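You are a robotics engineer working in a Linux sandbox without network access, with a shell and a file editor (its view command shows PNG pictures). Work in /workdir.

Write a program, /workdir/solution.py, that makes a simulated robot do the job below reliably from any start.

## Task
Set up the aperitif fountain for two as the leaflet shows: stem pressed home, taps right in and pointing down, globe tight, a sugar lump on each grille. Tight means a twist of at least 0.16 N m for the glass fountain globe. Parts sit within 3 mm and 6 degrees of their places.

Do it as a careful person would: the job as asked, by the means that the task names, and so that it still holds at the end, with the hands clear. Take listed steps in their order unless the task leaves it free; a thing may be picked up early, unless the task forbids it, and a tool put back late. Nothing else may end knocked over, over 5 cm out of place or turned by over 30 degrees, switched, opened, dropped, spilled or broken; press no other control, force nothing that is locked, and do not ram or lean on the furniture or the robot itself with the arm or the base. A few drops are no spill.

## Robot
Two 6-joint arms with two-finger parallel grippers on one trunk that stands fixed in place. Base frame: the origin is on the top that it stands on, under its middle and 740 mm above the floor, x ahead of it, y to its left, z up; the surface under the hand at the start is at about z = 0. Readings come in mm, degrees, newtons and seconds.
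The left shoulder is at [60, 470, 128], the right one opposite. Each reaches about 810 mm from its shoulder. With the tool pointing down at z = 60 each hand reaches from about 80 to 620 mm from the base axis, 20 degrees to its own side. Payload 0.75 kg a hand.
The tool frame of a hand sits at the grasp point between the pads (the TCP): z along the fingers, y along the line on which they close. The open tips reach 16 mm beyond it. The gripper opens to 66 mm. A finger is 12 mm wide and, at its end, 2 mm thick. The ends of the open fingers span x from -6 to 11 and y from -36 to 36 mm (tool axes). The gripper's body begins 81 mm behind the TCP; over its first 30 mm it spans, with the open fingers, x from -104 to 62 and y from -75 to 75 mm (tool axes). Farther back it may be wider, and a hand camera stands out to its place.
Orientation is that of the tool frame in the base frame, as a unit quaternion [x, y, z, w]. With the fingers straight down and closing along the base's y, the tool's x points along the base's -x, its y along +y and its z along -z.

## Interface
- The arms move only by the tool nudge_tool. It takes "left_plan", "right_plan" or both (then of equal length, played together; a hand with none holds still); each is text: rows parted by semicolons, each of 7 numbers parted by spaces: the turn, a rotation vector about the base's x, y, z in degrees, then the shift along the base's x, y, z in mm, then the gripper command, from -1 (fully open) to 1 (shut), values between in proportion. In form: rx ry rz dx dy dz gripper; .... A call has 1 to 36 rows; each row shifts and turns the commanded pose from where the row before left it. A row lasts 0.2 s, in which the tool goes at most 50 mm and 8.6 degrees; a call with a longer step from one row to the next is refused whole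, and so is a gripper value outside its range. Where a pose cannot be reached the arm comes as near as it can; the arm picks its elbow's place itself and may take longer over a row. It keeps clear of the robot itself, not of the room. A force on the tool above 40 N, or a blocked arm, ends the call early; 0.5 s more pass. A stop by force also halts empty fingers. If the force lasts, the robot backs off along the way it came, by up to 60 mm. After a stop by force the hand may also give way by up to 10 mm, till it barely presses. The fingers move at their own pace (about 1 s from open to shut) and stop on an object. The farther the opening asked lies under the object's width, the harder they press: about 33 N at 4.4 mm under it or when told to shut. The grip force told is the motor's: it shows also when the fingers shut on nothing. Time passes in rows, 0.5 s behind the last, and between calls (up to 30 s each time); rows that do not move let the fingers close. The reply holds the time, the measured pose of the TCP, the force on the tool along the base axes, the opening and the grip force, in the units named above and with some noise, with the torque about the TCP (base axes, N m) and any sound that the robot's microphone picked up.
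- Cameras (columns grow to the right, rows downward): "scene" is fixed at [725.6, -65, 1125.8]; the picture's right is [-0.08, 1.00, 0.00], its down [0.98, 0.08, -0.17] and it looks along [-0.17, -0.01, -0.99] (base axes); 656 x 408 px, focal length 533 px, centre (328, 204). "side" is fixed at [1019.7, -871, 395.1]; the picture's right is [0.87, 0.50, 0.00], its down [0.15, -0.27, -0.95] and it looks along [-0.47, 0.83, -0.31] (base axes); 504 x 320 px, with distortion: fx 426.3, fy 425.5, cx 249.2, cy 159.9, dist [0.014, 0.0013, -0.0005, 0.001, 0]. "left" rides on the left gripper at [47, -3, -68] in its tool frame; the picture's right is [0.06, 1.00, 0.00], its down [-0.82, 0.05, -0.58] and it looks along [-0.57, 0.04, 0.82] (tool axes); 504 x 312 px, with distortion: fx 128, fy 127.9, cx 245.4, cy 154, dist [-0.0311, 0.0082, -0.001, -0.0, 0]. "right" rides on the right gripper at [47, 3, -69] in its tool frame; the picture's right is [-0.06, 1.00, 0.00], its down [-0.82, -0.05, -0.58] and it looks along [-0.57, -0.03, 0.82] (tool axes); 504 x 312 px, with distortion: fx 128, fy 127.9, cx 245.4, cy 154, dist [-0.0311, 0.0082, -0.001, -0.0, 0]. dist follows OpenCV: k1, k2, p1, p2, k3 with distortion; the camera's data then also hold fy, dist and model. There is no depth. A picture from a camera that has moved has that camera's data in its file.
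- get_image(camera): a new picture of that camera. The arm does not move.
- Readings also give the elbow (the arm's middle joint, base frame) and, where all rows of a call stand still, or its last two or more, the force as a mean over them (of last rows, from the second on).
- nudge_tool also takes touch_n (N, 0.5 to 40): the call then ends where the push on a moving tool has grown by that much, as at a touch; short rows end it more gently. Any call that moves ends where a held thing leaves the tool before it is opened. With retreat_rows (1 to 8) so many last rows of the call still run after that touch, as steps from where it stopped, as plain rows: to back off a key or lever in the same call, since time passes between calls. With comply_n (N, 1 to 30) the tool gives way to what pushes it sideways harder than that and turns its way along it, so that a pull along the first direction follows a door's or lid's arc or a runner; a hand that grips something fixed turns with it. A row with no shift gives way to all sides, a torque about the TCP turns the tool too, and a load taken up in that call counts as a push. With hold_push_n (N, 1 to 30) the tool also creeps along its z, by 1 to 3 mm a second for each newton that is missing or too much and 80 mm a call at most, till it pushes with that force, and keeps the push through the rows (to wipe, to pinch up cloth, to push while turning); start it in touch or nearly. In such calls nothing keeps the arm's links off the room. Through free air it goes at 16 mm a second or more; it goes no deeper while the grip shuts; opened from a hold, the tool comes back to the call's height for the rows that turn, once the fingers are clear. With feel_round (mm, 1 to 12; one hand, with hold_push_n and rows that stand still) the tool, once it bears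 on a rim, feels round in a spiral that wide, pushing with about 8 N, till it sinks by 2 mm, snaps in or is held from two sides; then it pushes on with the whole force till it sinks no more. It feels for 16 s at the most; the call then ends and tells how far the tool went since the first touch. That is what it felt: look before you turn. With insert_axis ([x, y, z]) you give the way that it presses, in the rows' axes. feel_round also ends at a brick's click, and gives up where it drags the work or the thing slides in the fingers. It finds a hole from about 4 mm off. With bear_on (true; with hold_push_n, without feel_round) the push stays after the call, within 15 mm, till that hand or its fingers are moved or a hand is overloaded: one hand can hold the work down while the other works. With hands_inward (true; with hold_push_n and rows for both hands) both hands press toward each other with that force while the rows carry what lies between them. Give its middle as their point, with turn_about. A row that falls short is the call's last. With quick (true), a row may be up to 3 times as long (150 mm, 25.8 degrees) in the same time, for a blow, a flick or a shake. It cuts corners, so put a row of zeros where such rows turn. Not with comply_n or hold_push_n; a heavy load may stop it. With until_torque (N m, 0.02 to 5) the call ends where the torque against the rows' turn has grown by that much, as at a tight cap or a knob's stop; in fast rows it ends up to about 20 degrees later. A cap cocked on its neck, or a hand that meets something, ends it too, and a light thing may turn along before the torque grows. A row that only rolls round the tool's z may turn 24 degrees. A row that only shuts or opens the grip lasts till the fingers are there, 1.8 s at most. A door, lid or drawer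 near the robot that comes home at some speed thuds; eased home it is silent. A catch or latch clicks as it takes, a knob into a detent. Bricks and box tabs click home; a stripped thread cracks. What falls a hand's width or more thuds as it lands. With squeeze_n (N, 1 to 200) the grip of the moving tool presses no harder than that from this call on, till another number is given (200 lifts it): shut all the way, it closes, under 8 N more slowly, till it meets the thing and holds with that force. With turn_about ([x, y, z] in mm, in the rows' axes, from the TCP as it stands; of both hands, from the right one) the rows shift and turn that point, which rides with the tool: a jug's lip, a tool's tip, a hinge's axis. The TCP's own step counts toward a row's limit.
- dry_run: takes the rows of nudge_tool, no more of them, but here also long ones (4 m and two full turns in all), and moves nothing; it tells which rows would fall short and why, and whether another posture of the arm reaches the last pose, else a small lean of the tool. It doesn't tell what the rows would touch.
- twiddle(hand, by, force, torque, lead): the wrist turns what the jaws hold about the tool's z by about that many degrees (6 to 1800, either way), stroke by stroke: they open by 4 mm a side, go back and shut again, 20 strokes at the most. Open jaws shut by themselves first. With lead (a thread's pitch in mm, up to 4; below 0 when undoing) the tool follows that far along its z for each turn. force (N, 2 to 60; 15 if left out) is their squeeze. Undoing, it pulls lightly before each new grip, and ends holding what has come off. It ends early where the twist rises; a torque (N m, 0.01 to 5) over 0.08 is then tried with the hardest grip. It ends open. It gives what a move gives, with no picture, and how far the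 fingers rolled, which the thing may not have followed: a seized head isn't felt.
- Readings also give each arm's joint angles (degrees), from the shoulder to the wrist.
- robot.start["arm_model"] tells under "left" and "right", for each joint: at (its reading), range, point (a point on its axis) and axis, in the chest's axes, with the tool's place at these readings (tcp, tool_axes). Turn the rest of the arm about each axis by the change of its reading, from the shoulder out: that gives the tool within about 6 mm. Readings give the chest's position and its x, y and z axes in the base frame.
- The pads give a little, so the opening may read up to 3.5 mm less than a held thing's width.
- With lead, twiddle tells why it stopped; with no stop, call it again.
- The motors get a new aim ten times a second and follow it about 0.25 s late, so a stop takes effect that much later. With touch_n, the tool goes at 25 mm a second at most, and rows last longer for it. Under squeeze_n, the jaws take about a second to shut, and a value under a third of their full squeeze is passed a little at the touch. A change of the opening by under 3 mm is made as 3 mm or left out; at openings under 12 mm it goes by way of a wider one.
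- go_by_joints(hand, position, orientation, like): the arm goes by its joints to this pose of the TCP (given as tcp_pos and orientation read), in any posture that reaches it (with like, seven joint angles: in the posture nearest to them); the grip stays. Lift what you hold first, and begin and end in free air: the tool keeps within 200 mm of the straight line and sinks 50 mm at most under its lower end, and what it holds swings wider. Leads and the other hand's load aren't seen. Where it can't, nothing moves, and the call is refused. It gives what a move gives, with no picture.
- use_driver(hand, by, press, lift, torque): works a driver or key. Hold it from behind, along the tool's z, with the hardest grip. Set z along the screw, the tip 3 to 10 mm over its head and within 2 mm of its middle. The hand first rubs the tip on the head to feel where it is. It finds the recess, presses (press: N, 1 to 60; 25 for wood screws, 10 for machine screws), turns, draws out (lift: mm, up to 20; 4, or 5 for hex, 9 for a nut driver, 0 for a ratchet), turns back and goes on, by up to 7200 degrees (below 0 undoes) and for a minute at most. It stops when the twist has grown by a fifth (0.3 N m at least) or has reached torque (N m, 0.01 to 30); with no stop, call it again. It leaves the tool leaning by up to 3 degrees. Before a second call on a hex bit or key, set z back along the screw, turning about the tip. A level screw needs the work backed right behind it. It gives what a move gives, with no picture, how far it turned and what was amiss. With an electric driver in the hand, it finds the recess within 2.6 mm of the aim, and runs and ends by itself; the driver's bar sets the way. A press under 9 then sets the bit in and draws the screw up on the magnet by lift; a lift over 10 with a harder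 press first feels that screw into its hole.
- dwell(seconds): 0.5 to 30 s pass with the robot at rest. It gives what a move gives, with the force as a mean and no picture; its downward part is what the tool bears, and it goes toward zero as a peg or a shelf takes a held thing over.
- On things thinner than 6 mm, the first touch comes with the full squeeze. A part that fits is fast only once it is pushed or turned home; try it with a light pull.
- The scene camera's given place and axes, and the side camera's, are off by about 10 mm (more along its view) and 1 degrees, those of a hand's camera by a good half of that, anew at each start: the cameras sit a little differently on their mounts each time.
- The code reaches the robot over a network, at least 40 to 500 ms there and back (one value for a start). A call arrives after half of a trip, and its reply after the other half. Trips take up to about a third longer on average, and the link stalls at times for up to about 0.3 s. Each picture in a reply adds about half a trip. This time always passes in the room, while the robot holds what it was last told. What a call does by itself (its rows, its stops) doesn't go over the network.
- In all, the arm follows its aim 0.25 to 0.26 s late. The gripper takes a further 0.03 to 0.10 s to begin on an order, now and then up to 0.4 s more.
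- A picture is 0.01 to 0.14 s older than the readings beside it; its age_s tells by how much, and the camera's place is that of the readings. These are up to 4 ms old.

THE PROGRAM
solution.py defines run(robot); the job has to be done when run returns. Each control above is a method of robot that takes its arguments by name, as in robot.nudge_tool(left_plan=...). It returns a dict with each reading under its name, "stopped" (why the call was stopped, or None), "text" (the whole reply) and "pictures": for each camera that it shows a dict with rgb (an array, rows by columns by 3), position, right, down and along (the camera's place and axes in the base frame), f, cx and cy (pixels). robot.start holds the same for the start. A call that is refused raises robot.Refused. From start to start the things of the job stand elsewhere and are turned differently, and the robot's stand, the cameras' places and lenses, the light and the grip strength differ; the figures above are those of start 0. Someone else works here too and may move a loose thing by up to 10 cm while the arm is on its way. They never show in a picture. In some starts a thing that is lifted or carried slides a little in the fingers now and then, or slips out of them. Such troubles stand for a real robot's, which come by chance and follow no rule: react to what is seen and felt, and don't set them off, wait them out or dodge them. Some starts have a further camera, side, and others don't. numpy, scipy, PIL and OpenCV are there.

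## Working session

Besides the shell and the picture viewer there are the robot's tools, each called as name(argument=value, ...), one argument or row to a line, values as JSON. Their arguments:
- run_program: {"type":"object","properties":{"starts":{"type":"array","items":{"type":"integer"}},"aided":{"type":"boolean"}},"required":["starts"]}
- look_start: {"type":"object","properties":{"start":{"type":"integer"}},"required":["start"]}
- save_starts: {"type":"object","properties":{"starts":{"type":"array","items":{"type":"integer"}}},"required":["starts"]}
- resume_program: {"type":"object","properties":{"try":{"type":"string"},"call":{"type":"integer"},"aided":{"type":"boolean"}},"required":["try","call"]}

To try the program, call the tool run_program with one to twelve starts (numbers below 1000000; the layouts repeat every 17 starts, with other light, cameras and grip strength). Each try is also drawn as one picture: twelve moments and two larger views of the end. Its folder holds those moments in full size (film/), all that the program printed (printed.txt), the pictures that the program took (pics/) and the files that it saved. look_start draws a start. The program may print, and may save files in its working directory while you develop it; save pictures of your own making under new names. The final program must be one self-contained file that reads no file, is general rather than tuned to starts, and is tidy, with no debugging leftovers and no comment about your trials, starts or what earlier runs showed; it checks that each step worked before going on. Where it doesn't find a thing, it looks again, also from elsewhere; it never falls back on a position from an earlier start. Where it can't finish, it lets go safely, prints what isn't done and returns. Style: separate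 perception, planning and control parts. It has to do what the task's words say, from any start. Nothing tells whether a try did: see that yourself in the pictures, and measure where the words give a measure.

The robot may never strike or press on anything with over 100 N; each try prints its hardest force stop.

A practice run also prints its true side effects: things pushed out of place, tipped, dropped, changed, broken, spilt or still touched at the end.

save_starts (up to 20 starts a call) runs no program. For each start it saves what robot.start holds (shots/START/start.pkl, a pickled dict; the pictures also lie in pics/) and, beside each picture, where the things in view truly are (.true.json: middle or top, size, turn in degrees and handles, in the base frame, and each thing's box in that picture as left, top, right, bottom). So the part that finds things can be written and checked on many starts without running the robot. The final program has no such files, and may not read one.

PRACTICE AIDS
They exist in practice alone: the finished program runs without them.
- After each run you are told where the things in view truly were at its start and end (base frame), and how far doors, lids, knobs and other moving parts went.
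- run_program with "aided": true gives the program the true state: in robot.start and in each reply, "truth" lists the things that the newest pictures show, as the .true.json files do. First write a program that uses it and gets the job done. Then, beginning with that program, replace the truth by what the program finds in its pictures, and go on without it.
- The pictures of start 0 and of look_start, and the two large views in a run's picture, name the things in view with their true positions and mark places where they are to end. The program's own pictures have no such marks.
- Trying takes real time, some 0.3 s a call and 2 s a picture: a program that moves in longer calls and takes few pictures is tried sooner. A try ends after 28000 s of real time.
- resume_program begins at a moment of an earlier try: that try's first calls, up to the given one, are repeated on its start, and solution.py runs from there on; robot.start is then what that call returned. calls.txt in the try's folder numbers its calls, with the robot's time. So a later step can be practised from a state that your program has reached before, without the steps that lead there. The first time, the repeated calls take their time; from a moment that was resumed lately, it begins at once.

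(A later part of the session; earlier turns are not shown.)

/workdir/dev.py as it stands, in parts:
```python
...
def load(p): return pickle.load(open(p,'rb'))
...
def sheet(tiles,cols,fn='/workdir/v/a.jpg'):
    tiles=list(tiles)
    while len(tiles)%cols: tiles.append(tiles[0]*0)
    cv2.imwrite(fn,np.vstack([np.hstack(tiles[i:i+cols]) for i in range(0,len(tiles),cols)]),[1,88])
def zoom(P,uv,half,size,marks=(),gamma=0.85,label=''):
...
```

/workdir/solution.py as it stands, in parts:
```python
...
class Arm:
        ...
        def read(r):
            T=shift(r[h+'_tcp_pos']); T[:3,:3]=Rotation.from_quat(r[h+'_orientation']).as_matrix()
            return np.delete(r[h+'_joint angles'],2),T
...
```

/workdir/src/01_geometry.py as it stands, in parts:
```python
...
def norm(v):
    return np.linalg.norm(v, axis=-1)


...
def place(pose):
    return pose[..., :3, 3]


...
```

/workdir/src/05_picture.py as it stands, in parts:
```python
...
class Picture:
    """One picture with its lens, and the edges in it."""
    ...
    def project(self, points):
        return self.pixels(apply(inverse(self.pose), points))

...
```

```bash
cd /workdir; cat solution.py | head -150; cat tools_show.py crop.py fit3.py; python3 tools_show.py 0 3; ls shots/0 shots/0/pics; cat shots/0/pics/*scene*.true.json | head -c 3000
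```

```text
"""Sets up the aperitif fountain in the order of its leaflet.

Stem, glasses, grilles, sugar lumps, taps, keys and globe are put on the plinth one after the
other. The file has four parts:

  models      the arms, the grippers and the parts, as geometry
  perception  finds the parts and keeps track of them and of the hands' true places
  planning    chooses grips, postures and paths that reach and that touch nothing
  control     moves the soft arms exactly, and does and checks the steps of the job

Lengths are in mm, angles in degrees unless a name says otherwise, poses are 4 x 4 matrices.
"""
import itertools

import cv2
import numpy as np
from scipy.spatial import ConvexHull
from scipy.spatial.transform import Rotation

# ======================================================================================
# Models
# ======================================================================================

X, Y, Z = np.eye(3)
RAD = np.pi / 180


def unit(v):
    v = np.asarray(v, float)
    return v / np.maximum(np.linalg.norm(v, axis=-1, keepdims=True), 1e-12)


def norm(v):
    return np.linalg.norm(v, axis=-1)


def shift(v):
    """The pose, or poses, that shift by v."""
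    v = np.asarray(v, float)
    pose = np.tile(np.eye(4), v.shape[:-1] + (1, 1))
    pose[..., :3, 3] = v
    return pose


def turn(axis, angle=1.0):
    """The pose, or poses, that turn about the origin by the rotation vector axis * angle."""
    vector = np.asarray(axis, float) * np.asarray(angle, float)[..., None]
    pose = shift(np.zeros_like(vector))
    matrices = Rotation.from_rotvec(vector.reshape(-1, 3), degrees=True).as_matrix()
    pose[..., :3, :3] = matrices.reshape(vector.shape + (3,))
    return pose


def turn_about(point, axis, angle=1.0):
    return shift(point) @ turn(axis, angle) @ shift(-np.asarray(point))


def frame(origin, z, x):
    """The pose at origin with that z axis, and its x axis as near to x as can be."""
    z = unit(z)
    y = unit(np.cross(z, x))
    pose = shift(np.broadcast_to(origin, y.shape))
    pose[..., :3, 0], pose[..., :3, 1], pose[..., :3, 2] = np.cross(y, z), y, z
    return pose


def inverse(pose):
    return np.linalg.inv(pose)


def place(pose):
    return pose[..., :3, 3]


def apply(pose, points):
    """Points moved by a pose; with many poses, all points by each of them."""
    points = np.asarray(points, float)
    if points.ndim == 1:
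        return pose[..., :3, :3] @ points + place(pose)
    return points @ np.swapaxes(pose[..., :3, :3], -1, -2) + place(pose)[..., None, :]


def rotation_vector(pose):
    matrices = pose[..., :3, :3]
    vectors = Rotation.from_matrix(matrices.reshape(-1, 3, 3)).as_rotvec(degrees=True)
    return vectors.reshape(matrices.shape[:-1])


def difference(a, b):
    """The shift and the turn, in outer axes, that lead from pose b to pose a."""
    return np.concatenate([place(a) - place(b), rotation_vector(a @ inverse(b))], -1)


def nudged(pose, step):
    """The pose shifted by step[:3] and turned about its own origin by step[3:], in outer axes."""
    step = np.asarray(step, float)
    moved = turn(step[..., 3:]) @ pose
    moved[..., :3, 3] = place(pose) + step[..., :3]
    return moved


def distance(a, b):
    """How far two poses are apart, in mm and in degrees."""
    d = difference(a, b)
    return norm(d[..., :3]), norm(d[..., 3:])


def angle_between(a, b):
    return np.arccos(np.clip((unit(a) * unit(b)).sum(-1), -1, 1)) / RAD


def heading(v):
    return np.arctan2(v[..., 1], v[..., 0]) / RAD


def twists(pose):
    """The motions of space (as speed at the origin and spin) of the six steps of nudged."""
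    return np.block([[np.eye(3), np.cross(place(pose), np.eye(3)).T * RAD],
                     [np.zeros((3, 3)), np.eye(3) * RAD]])


def carried(pose):
    """The matrix that takes motions of space from the axes of a pose to the outer axes."""
    r = pose[:3, :3]
    return np.block([[r, np.cross(place(pose), r.T).T], [np.zeros((3, 3)), r]])


class Arm:
    """The six joints of one arm: waist, shoulder, elbow, forearm roll, wrist pitch, wrist roll."""

    def __init__(self, start, hand):
        model = start["arm_model"][hand]
        used = [i for i, axis in enumerate(model["axis"]) if norm(axis) > 0]
        points = np.array(model["point"])[used] + start["chest position"]
        tcp = np.add(model["tcp"], start["chest position"])
        self.hand = hand
        self.sense = np.sign(model["axis"][0][2])
        self.limits = np.array(model["range"])[used]
        self.shoulder = points[1]
        self.upper, self.fore = norm(points[2] - points[1]), norm(points[4] - points[2])
        self.tool = norm(tcp - points[4])
        self.bend = angle_between(points[2] - points[1], Z) - model["at"][used[1]]

    def links(self, q):
        """The poses of the six links, each on its joint's axis, and of the TCP."""
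        q = np.moveaxis(np.asarray(q, float), -1, 0)
        waist = shift(self.shoulder) @ turn(Z, self.sense * q[0])
        upper = waist @ turn(Y, q[1] + self.bend)
        elbow = upper @ shift(Z * self.upper) @ turn(Y, q[2] - self.bend)
        fore = elbow @ shift(Z * self.fore) @ turn(Z, self.sense * q[3])
import json,sys
for s in map(int,sys.argv[1:]):
    th={}
    for c in ['scene','side','left','right']:
        try: d=json.load(open(f'shots/{s}/pics/000_{c}.true.json'))
        except: continue
        for t in d['things']:
            th[(t['name'],str(t.get('centre',t.get('top'))))]=t
    print('---',s)
    for t in th.values():
        if 'size' not in t: print('  ',{k:v for k,v in t.items() if k!='box'}); continue
        print('  %-18s'%t['name'][-18:],[int(x) for x in t['centre']],'yaw',int(t['yaw']),'tilt',t['tilt'], t['size'] if t['name'].split()[-1] not in ('plinth','glass','grille','lump','tap','key','stem','globe','leaflet') else '')
import pickle,sys,numpy as np,cv2
def proj(P,X):
    C=np.stack([P['right'],P['down'],P['along']],1); x=(np.array(X,float)-P['position'])@C
    u=x[...,:2]/x[...,2:]; r2=(u**2).sum(-1,keepdims=True); k=P.get('dist',[0]*5)
    return u*(1+k[0]*r2+k[1]*r2*r2)*P['f']+[P['cx'],P['cy']], x[...,2]
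def sheet(tiles,cols,fn):
    while len(tiles)%cols: tiles.append(tiles[0]*0)
    cv2.imwrite(fn,np.vstack([np.hstack(tiles[i:i+cols]) for i in range(0,len(tiles),cols)]),[1,90])
def cut(P,uv,half,size,gamma=1.0):
    k=size/(2*half); M=np.array([[k,0,size/2-uv[0]*k],[0,k,size/2-uv[1]*k]])
    im=cv2.warpAffine(P['rgb'][...,::-1],M,(size,size),flags=cv2.INTER_LANCZOS4)
    return (255*(im/255.)**gamma).astype(np.uint8)
if __name__=='__main__':
    L=pickle.load(open(sys.argv[1]+'/log.pkl','rb')); tiles=[]
    for i,e in enumerate(L):
        if e['tag'] in sys.argv[2].split(',') and (len(sys.argv)<7 or e['cam']==sys.argv[6]):
            uv,d=proj(e['pic'],e['thing']['centre'])
            t=cut(e['pic'],uv,float(sys.argv[3])*128/d,int(sys.argv[4]),0.8); cv2.putText(t,str(i),(5,20),0,0.6,(0,0,255),2); tiles.append(t)
    sheet(tiles,int(sys.argv[5]),'v/a.jpg')
exec(open('/workdir/parts_dev.py').read())
L=load('/workdir/runs/004_start3/log.pkl'); M,known=load('/workdir/v/fit2.pkl')
th={}
for e in L[:54]:
    for t in things_of(e):
        if 'size' in t: th.setdefault(t['name'],t)
def flat(t): return shift(np.array(t['centre'])*[1,1,0])@turn(Z,t['yaw'])
print(th['board with fountain stem'])
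poses={'b1':flat(th['board with fountain stem']),'p':flat(th['marble fountain plinth'])}
SB=B['board'](PAR['board']); SP=plinth(PAR['plinth'])
cams=[];items=[];idx=[];read=[]
for i in range(2,54):
    e=L[i]
    if e['cam']!='left': continue
    P=Picture('left',e['pic']); tc=tcp_read(e['r'],'left'); best=None
    if i<9: P.pose=known[i-2]
    else:
        for k in range(3):
            P.pose=tc@M; v=cam_search(P,[(SB,poses['b1']),(SP,poses['p'])],[8,8,8,3,3,3],finger_poses(66,tc)); v=cam_search(P,[(SB,poses['b1']),(SP,poses['p'])],[3,3,3,1,1,1],finger_poses(66,P.pose@inverse(M)))
            if best is None or v>best[0]: best=(v,P.pose)
        P.pose=best[1]
    cams.append([P]); idx.append(i); read.append(tc); f=finger_poses(66,P.pose@inverse(M))
    items+=[(len(cams)-1,P,'board','b1',f+[('plinth','p')]),(len(cams)-1,P,'plinth','p',f)]
for k in range(2): sh=adjust(cams,items,poses,{k:B[k] for k in('board','plinth')},PAR,{'board':['l','w','t']},rounds=((5,3),(3,1.5),(3,1.5),(2,0.8)),posepri={'b1':[1,1,.01,.01,.01,1],'p':[.3,.3,.01,.01,.01,.3]})
for c,tc,i in zip(cams,read,idx): print(i,difference(c[0].pose@inverse(M),tc),qof(L[i]['r'],'left'))
t=[]
for n,c in enumerate(cams[7:]):
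    P=c[0]; f=finger_poses(66,P.pose@inverse(M)); t.append(zoom(P,(252,130),252,(504,270),[(Edges(P,sh['board'],poses['b1'],f,4).pixels,(0,0,255)),(Edges(P,sh['plinth'],poses['p'],f,4).pixels,(0,255,0))],label=idx[7+n]))
sheet(t,4)
pickle.dump((M,{i:c[0].pose for i,c in zip(idx,cams)},poses),open('/workdir/v/fit3.pkl','wb'))
--- 0
  le fountain plinth [503, -35, 19] yaw 3 tilt 0 
  aperitif glass     [577, -513, 45] yaw -8 tilt 14 
  sugar grille       [628, -313, 16] yaw 164 tilt 0 
  sugar lump         [620, -410, 14] yaw 123 tilt 0 
  brass fountain tap [546, -332, 28] yaw -100 tilt 1 
  black tap key      [440, -380, 23] yaw -89 tilt 0 
  aperitif glass     [520, 124, 49] yaw 52 tilt 0 
  sugar grille       [648, 263, 16] yaw 133 tilt 0 
  sugar lump         [616, 410, 10] yaw 39 tilt 16 
  brass fountain tap [561, 256, 18] yaw 51 tilt 15 
  black tap key      [432, 319, 23] yaw 96 tilt 0 
  fountain stem      [456, 272, 23] yaw 65 tilt 92 
  ass fountain globe [331, -225, 43] yaw -145 tilt 55 
  f fountain leaflet [185, 53, 133] yaw 85 tilt 0 
  ith fountain globe [520, -335, 15] yaw 80 tilt 0 
  with fountain stem [519, 253, 15] yaw 88 tilt 0 
--- 3
  le fountain plinth [447, 36, 19] yaw -12 tilt 0 
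  aperitif glass     [512, -185, 49] yaw 60 tilt 0 
  sugar grille       [639, -171, 16] yaw 79 tilt 0 
  sugar lump         [595, -369, 14] yaw 131 tilt 0 
  brass fountain tap [537, -297, 28] yaw -90 tilt 1 
  black tap key      [516, -478, 8] yaw -10 tilt 96 
  aperitif glass     [493, 183, 49] yaw 4 tilt 0 
  sugar grille       [618, 289, 16] yaw 176 tilt 0 
  sugar lump         [589, 454, 11] yaw 140 tilt 22 
  brass fountain tap [484, 411, 18] yaw -60 tilt 15 
  black tap key      [577, 334, 16] yaw 103 tilt 96 
  fountain stem      [404, 315, 20] yaw 100 tilt 89 
  ass fountain globe [391, -180, 60] yaw 124 tilt 0 
   {'name': 'striped t-shirt', 'centre': [326.0, -576.0, 31.0], 'corners': [[229.0, -540.0, 17.0], [318.0, -688.0, 49.0], [424.0, -550.0, 13.0], [351.0, -462.0, 3.0]], 'top_z': 96.0, 'own_corners': [[292.0, -548.0, 2.0], [350.0, -559.0, 1.0], [412.0, -544.0, 1.0], [278.0, -613.0, 1.0]], 'lies_open': 0.2, 'neck': [390.0, -595.0, 19.0]}
  f fountain leaflet [193, -32, 133] yaw 91 tilt 0 
  with fountain stem [514, 305, 15] yaw 87 tilt 0 
shots/0:
pics
start.pkl

shots/0/pics:
000_left.json
000_left.png
000_left.true.json
000_right.json
000_right.png
000_right.true.json
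000_scene.json
000_scene.png
000_scene.true.json
000_side.json
000_side.png
000_side.true.json
{"time_s": 0.0, "things": [{"name": "marble fountain plinth", "centre": [503.0, -35.0, 19.0], "size": [250.0, 120.0, 38.0], "yaw": 3.0, "tilt": 0, "foot_top_z": [0.0, 38.0], "box": [315, 127, 373, 242]}, {"name": "aperitif glass", "centre": [577.0, -513.0, 45.0], "size": [52.0, 52.0, 82.0], "yaw": -8.0, "tilt": 14, "foot_top_z": [-1.0, 91.0], "box": [89, 179, 133, 211]}, {"name": "sugar grille", "centre": [628.0, -313.0, 16.0], "size": [58.0, 58.0, 16.0], "yaw": 164.0, "tilt": 0, "foot_top_z": [8.0, 24.0], "box": [194, 216, 222, 244]}, {"name": "sugar lump", "centre": [620.0, -410.0, 14.0], "size": [27.0, 18.0, 12.0], "yaw": 123.0, "tilt": 0, "foot_top_z": [8.0, 20.0], "box": [155, 216, 172, 229]}, {"name": "brass fountain tap", "centre": [546.0, -332.0, 28.0], "size": [76.0, 20.0, 33.0], "yaw": -100.0, "tilt": 1, "foot_top_z": [10.0, 45.0], "box": [184, 181, 221, 197]}, {"name": "black tap key", "centre": [440.0, -380.0, 23.0], "size": [28.0, 16.0, 30.0], "yaw": -89.0, "tilt": 0, "foot_top_z": [8.0, 38.0], "box": [180, 136, 193, 144]}, {"name": "aperitif glass", "centre": [520.0, 124.0, 49.0], "size": [52.0, 52.0, 82.0], "yaw": 52.0, "tilt": 0, "foot_top_z": [8.0, 90.0], "box": [406, 178, 437, 209]}, {"name": "sugar grille", "centre": [648.0, 263.0, 16.0], "size": [58.0, 58.0, 16.0], "yaw": 133.0, "tilt": 0, "foot_top_z": [8.0, 24.0], "box": [466, 249, 495, 277]}, {"name": "sugar lump", "centre": [616.0, 410.0, 10.0], "size": [27.0, 18.0, 12.0], "yaw": 39.0, "tilt": 16, "foot_top_z": [0.0, 20.0], "box": [542, 246, 557, 262]}, {"name": "brass fountain tap", "centre": [561.0, 256.0, 18.0], "size": [76.0, 20.0, 33.0], "yaw": 51.0, "tilt": 15, "foot_top_z": [-8.0, 43.0], "box": [464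, 208, 495, 235]}, {"name": "black tap key", "centre": [432.0, 319.0, 23.0], "size": [28.0, 16.0, 30.0], "yaw": 96.0, "tilt": 0, "foot_top_z": [8.0, 38.0], "box": [505, 160, 519, 168]}, {"name": "fountain stem", "centre": [456.0, 272.0, 23.0], "size": [44.0, 34.0, 167.0], "yaw": 65.0, "tilt": 92, "foot_top_z": [4.0, 43.0], "box": [463, 138, 511, 208]}, {"name": "glass fountain globe", "centre": [331.0, -225.0, 43.0], "size": [97.0, 98.0, 104.0], "yaw": -145.0, "tilt": 55, "foot_top_z": [-38.0, 124.0], "box": [260, 78, 287, 122]}, {"name": "aperitif fountain leaflet", "centre": [185.0, 53.0, 133.0], "size": [420.0, 193.0, 265.0], "yaw": 85.0, "tilt": 0, "foot_top_z": [0.0, 265.0], "box": [297, 0, 519, 106]}, {"name": "board with fountain globe", "centre": [520.0, -335.0, 15.0], "size": [290.0, 270.0, 30.0], "yaw": 80.0, "tilt": 0, "foot_top_z": [0.0, 30.0], "box": [122, 107, 286, 258]}, {"name": "board with fountain stem", "centre": [519.0, 253.0, 15.0], "size": [290.0, 270.0, 30.0], "yaw": 88.0, "tilt": 0, "foot_top_z": [0.0, 30.0], "box": [404, 136, 547, 273]}]}
```

View /workdir/v/s0_scene.png

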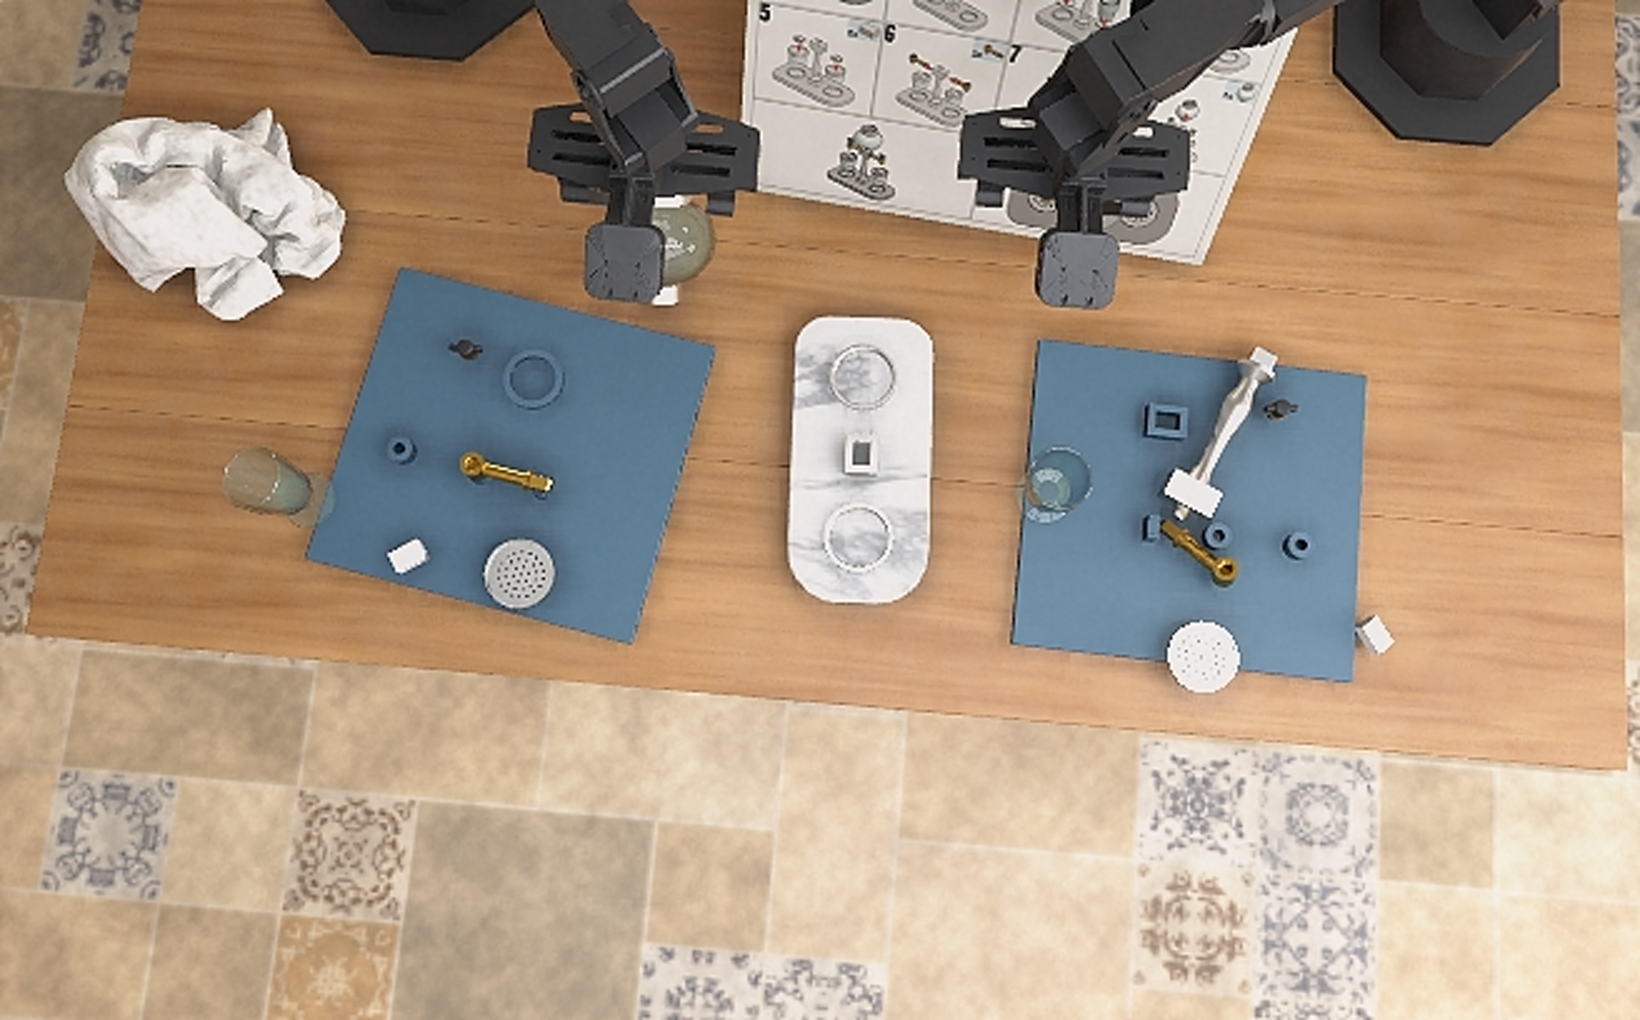

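```bash
cd /workdir; sed -n 150,260p solution.py; ls runs/003_start16 runs/003_start16/pics | head -40; ls -la pics start0/pics
```

```text
        fore = elbow @ shift(Z * self.fore) @ turn(Z, self.sense * q[3])
        wrist = fore @ turn(Y, q[4])
        hand = wrist @ turn(Z, self.sense * q[5])
        return waist, upper, elbow, fore, wrist, hand, hand @ shift(Z * self.tool)

    def tcp(self, q):
        return self.links(q)[-1]

    def joint_twists(self, q):
        """The motion of space for one degree of each joint, as columns."""
        axes = (self.sense * Z, Y, Y, self.sense * Z, Y, self.sense * Z)
        spins = np.array([link[:3, :3] @ axis for link, axis in zip(self.links(q), axes)])
        origins = np.array([place(link) for link in self.links(q)[:6]])
        return np.hstack([np.cross(origins, spins), spins]).T * RAD

    def solve(self, poses):
        """Both postures (wrist bent down, wrist bent up) for each pose; NaN where there is none."""
        wrist = place(poses) - poses[..., :3, 2] * self.tool - self.shoulder
        span = norm(wrist)
        reached = span < self.upper + self.fore
        slope = angle_between(wrist, Z)

        def corner(near, far):
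            return np.arccos(np.clip((near ** 2 + span ** 2 - far ** 2) / (2 * near * span), -1, 1)) / RAD

        waist = heading(wrist)
        shoulder = slope - corner(self.upper, self.fore) - self.bend
        forearm = slope + corner(self.fore, self.upper)
        m = np.swapaxes(turn(Z, waist) @ turn(Y, forearm), -1, -2) @ poses
        postures = []
        for side in (1, -1):
            pitch = side * np.arccos(np.clip(m[..., 2, 2], -1, 1)) / RAD
            roll = np.arctan2(side * m[..., 1, 2], side * m[..., 0, 2]) / RAD
            spin = np.arctan2(side * m[..., 2, 1], -side * m[..., 2, 0]) / RAD
            q = np.stack([self.sense * waist, shoulder, forearm - shoulder,
                          self.sense * roll, pitch, self.sense * spin], -1)
            inside = reached & np.all((q > self.limits[:, 0]) & (q < self.limits[:, 1]), -1)
            postures.append(np.where(inside[..., None], q, np.nan))
        return np.stack(postures)

    def nearest(self, poses, like):
        """For each pose the posture that is nearest to like."""
        both = self.solve(poses)
        apart = np.nan_to_num(np.abs(both - like).sum(-1), nan=np.inf)
        return np.where((apart[0] <= apart[1])[..., None], both[0], both[1])


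import pickle
np.set_printoptions(precision=2,suppress=True,linewidth=200)
def run(robot):
    log=[]
    for h in ('left',):
        arm=Arm(robot.start,h); st={}
        def read(r):
            T=shift(r[h+'_tcp_pos']); T[:3,:3]=Rotation.from_quat(r[h+'_orientation']).as_matrix()
            return np.delete(r[h+'_joint angles'],2),T
        def go(q):
            T=arm.tcp(q); r=robot.go_by_joints(hand=h,position=place(T).tolist(),orientation=Rotation.from_matrix(T[:3,:3]).as_quat().tolist(),like=np.insert(q,2,0).tolist())
            st['q']=np.array(q,float); log.append(('go',st['q'],r)); print('go',q,q-read(r)[0],r['t']); return r
        def mv(q,n=2,tag=''):
            ps=arm.tcp(np.linspace(st['q'],q,n+1)); d=difference(ps[1:],ps[:-1])
            r=robot.nudge_tool(**{h+'_plan':'; '.join(' '.join('%.3f'%x for x in np.r_[a[3:],a[:3],-1]) for a in d)})
            st['q']=np.array(q,float); log.append((tag,st['q'],r)); return q-read(r)[0]
        for q0 in ([0,-10,100,0,80,0],[5,35,50,30,50,20],[15,20,85,-40,60,-60]):
            q0=np.array(q0,float); r=go(q0)
            if q0[0]==0:
                print(r['text']); print(robot.dry_run(left_plan='0 0 0 0 0 10 -1')['text']); print(robot.dry_run(left_plan='0 0 0 900 0 10 -1')['text'])
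            for k in range(2):
                for s in (1,-1): print('all',s,mv(q0+s*np.array([3,2,-2,3,3,3]),3,'all'))
            for j in range(6):
                out=[]
                for a in (3,2.7,2.4,2.1,1.8,1.5,1.2,0.9,0.6,0.3,0,-0.3,-0.6,-3,-2.4,-1.8,-1.2,-0.6,0):
                    if j not in(1,2) and a in(0.9,0.3,-0.3,-0.6): continue
                    e=mv(q0+np.eye(6)[j]*a,2 if abs(a)==3 else 1,'j%d'%j); out.append(e[j])
                print(j,np.array(out))
            r=robot.dwell(seconds=3); print('dwell',st['q']-read(r)[0],e)
    pickle.dump(log,open('log.pkl','wb'))
runs/003_start16:
calls.txt
film
film.png
log.pkl
pics
printed.txt
solution.py

runs/003_start16/pics:
000_left.json
000_left.png
000_right.json
000_right.png
000_scene.json
000_scene.png
000_side.json
000_side.png
002_left.json
002_left.png
005_left.json
005_left.png
007_left.json
007_left.png
009_left.json
009_left.png
012_left.json
012_left.png
014_left.json
014_left.png
016_left.json
016_left.png
019_left.json
019_left.png
021_left.json
021_left.png
023_left.json
023_left.png
pics:
total 8
drwxr-xr-x 2 agent agent 4096 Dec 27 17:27 .
drwxr-xr-x 8 agent agent 4096 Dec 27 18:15 ..

start0/pics:
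total 1216
drwxr-xr-x 2 agent agent   4096 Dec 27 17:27 .
drwxr-xr-x 3 agent agent   4096 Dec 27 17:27 ..
-rw-r--r-- 1 agent agent    269 Jan  1  1970 000_left.json
-rw-r--r-- 1 agent agent 252709 Jan  1  1970 000_left.png
-rw-r--r-- 1 agent agent    274 Jan  1  1970 000_right.json
-rw-r--r-- 1 agent agent 223558 Jan  1  1970 000_right.png
-rw-r--r-- 1 agent agent    193 Jan  1  1970 000_scene.json
-rw-r--r-- 1 agent agent 433109 Jan  1  1970 000_scene.png
-rw-r--r-- 1 agent agent    270 Jan  1  1970 000_side.json
-rw-r--r-- 1 agent agent 304176 Jan  1  1970 000_side.png
```

View /workdir/v/globe.jpg

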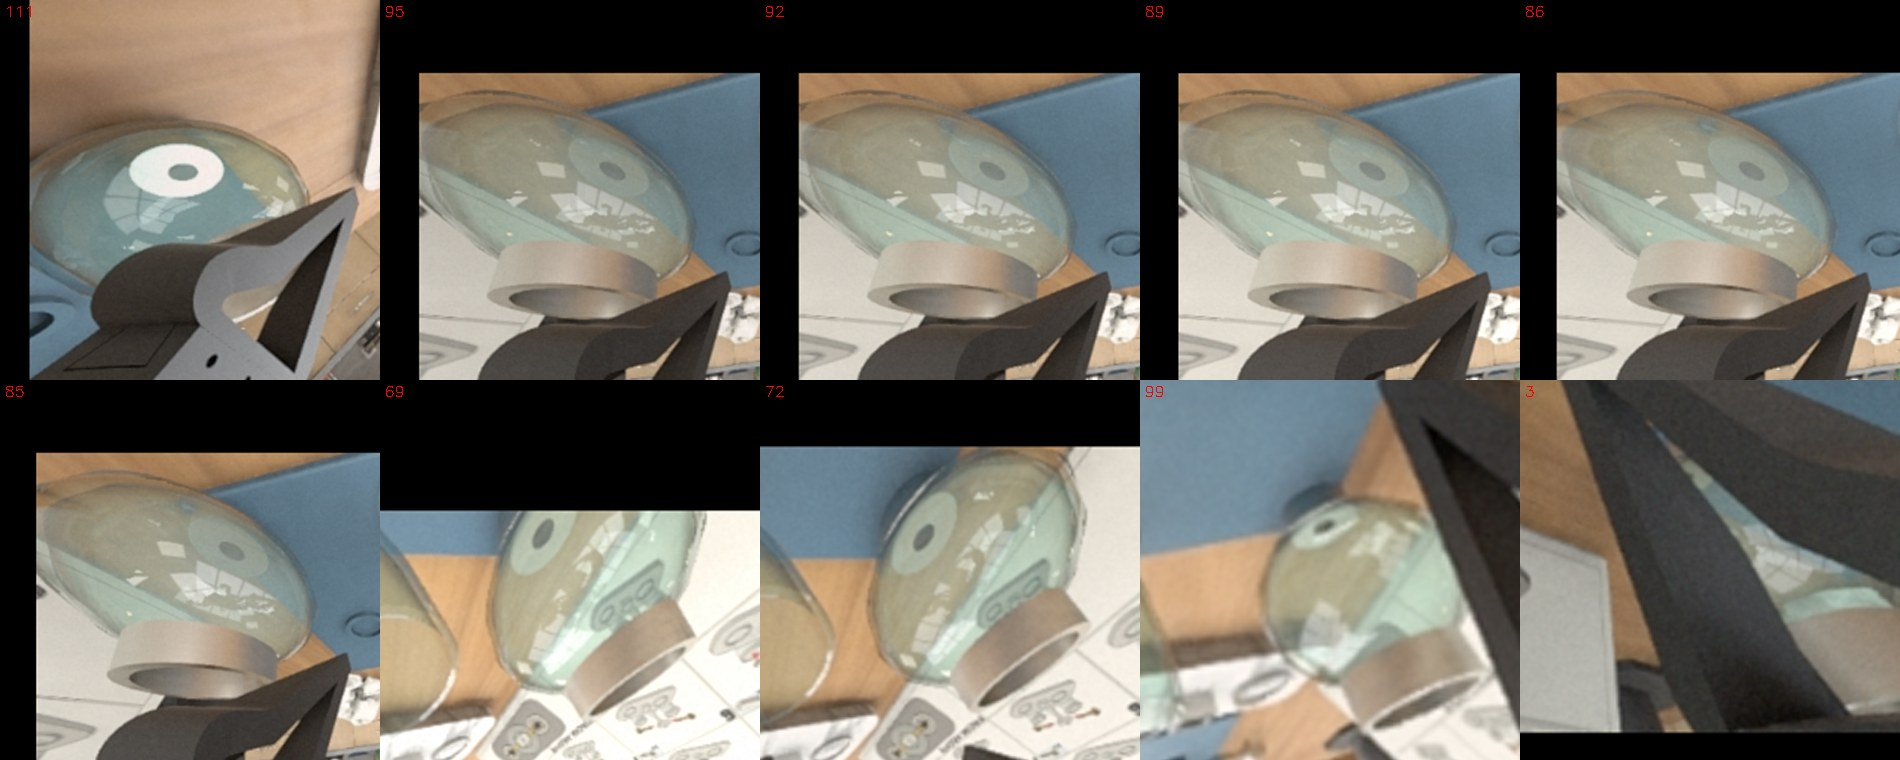

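View /workdir/v/tap.jpg

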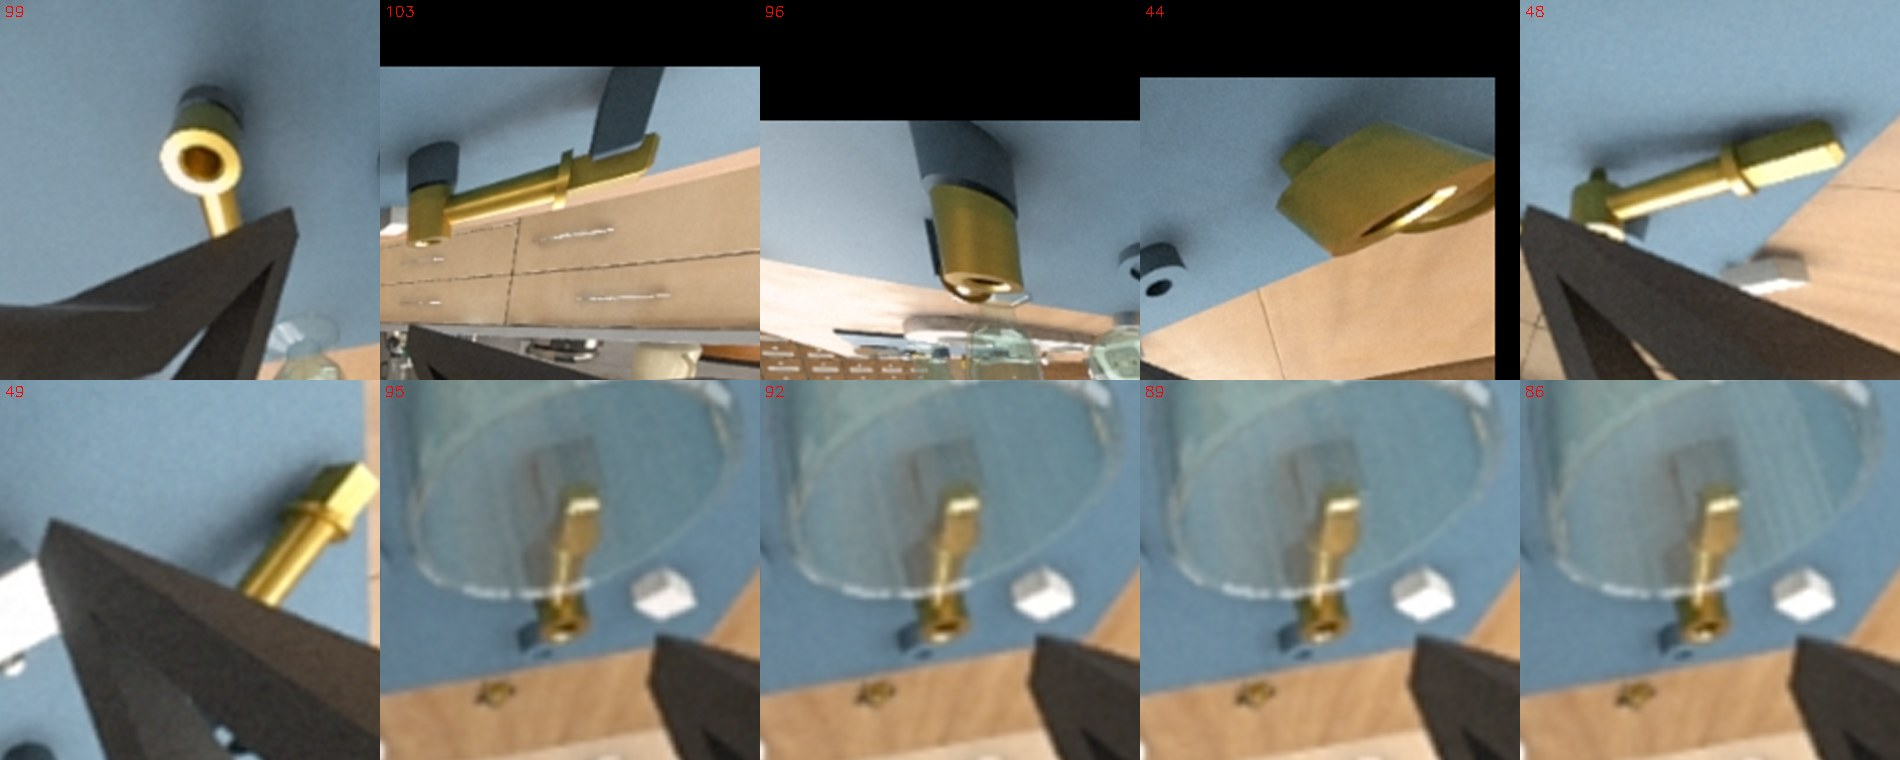

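```bash
cd /workdir
cat > t1.py <<'E'
exec(open('/workdir/parts_dev.py').read())
L=load('/workdir/runs/004_start3/log.pkl'); M,cams,poses=load('/workdir/v/fit3.pkl')
t=[]
for i in sorted(cams):
    if i<9: continue
    e=L[i]; P=Picture('left',e['pic']); P.pose=cams[i]; c=np.array(e['thing']['centre']); d=norm(c-place(P.pose))
    t.append(zoom(P,P.project(c),max(e['thing']['size'])*0.8*128/d,270,label='%d %s %d'%(i,e['tag'],d)))
sheet(t,7)
E
python3 t1.py
```

```text
(no output)
```

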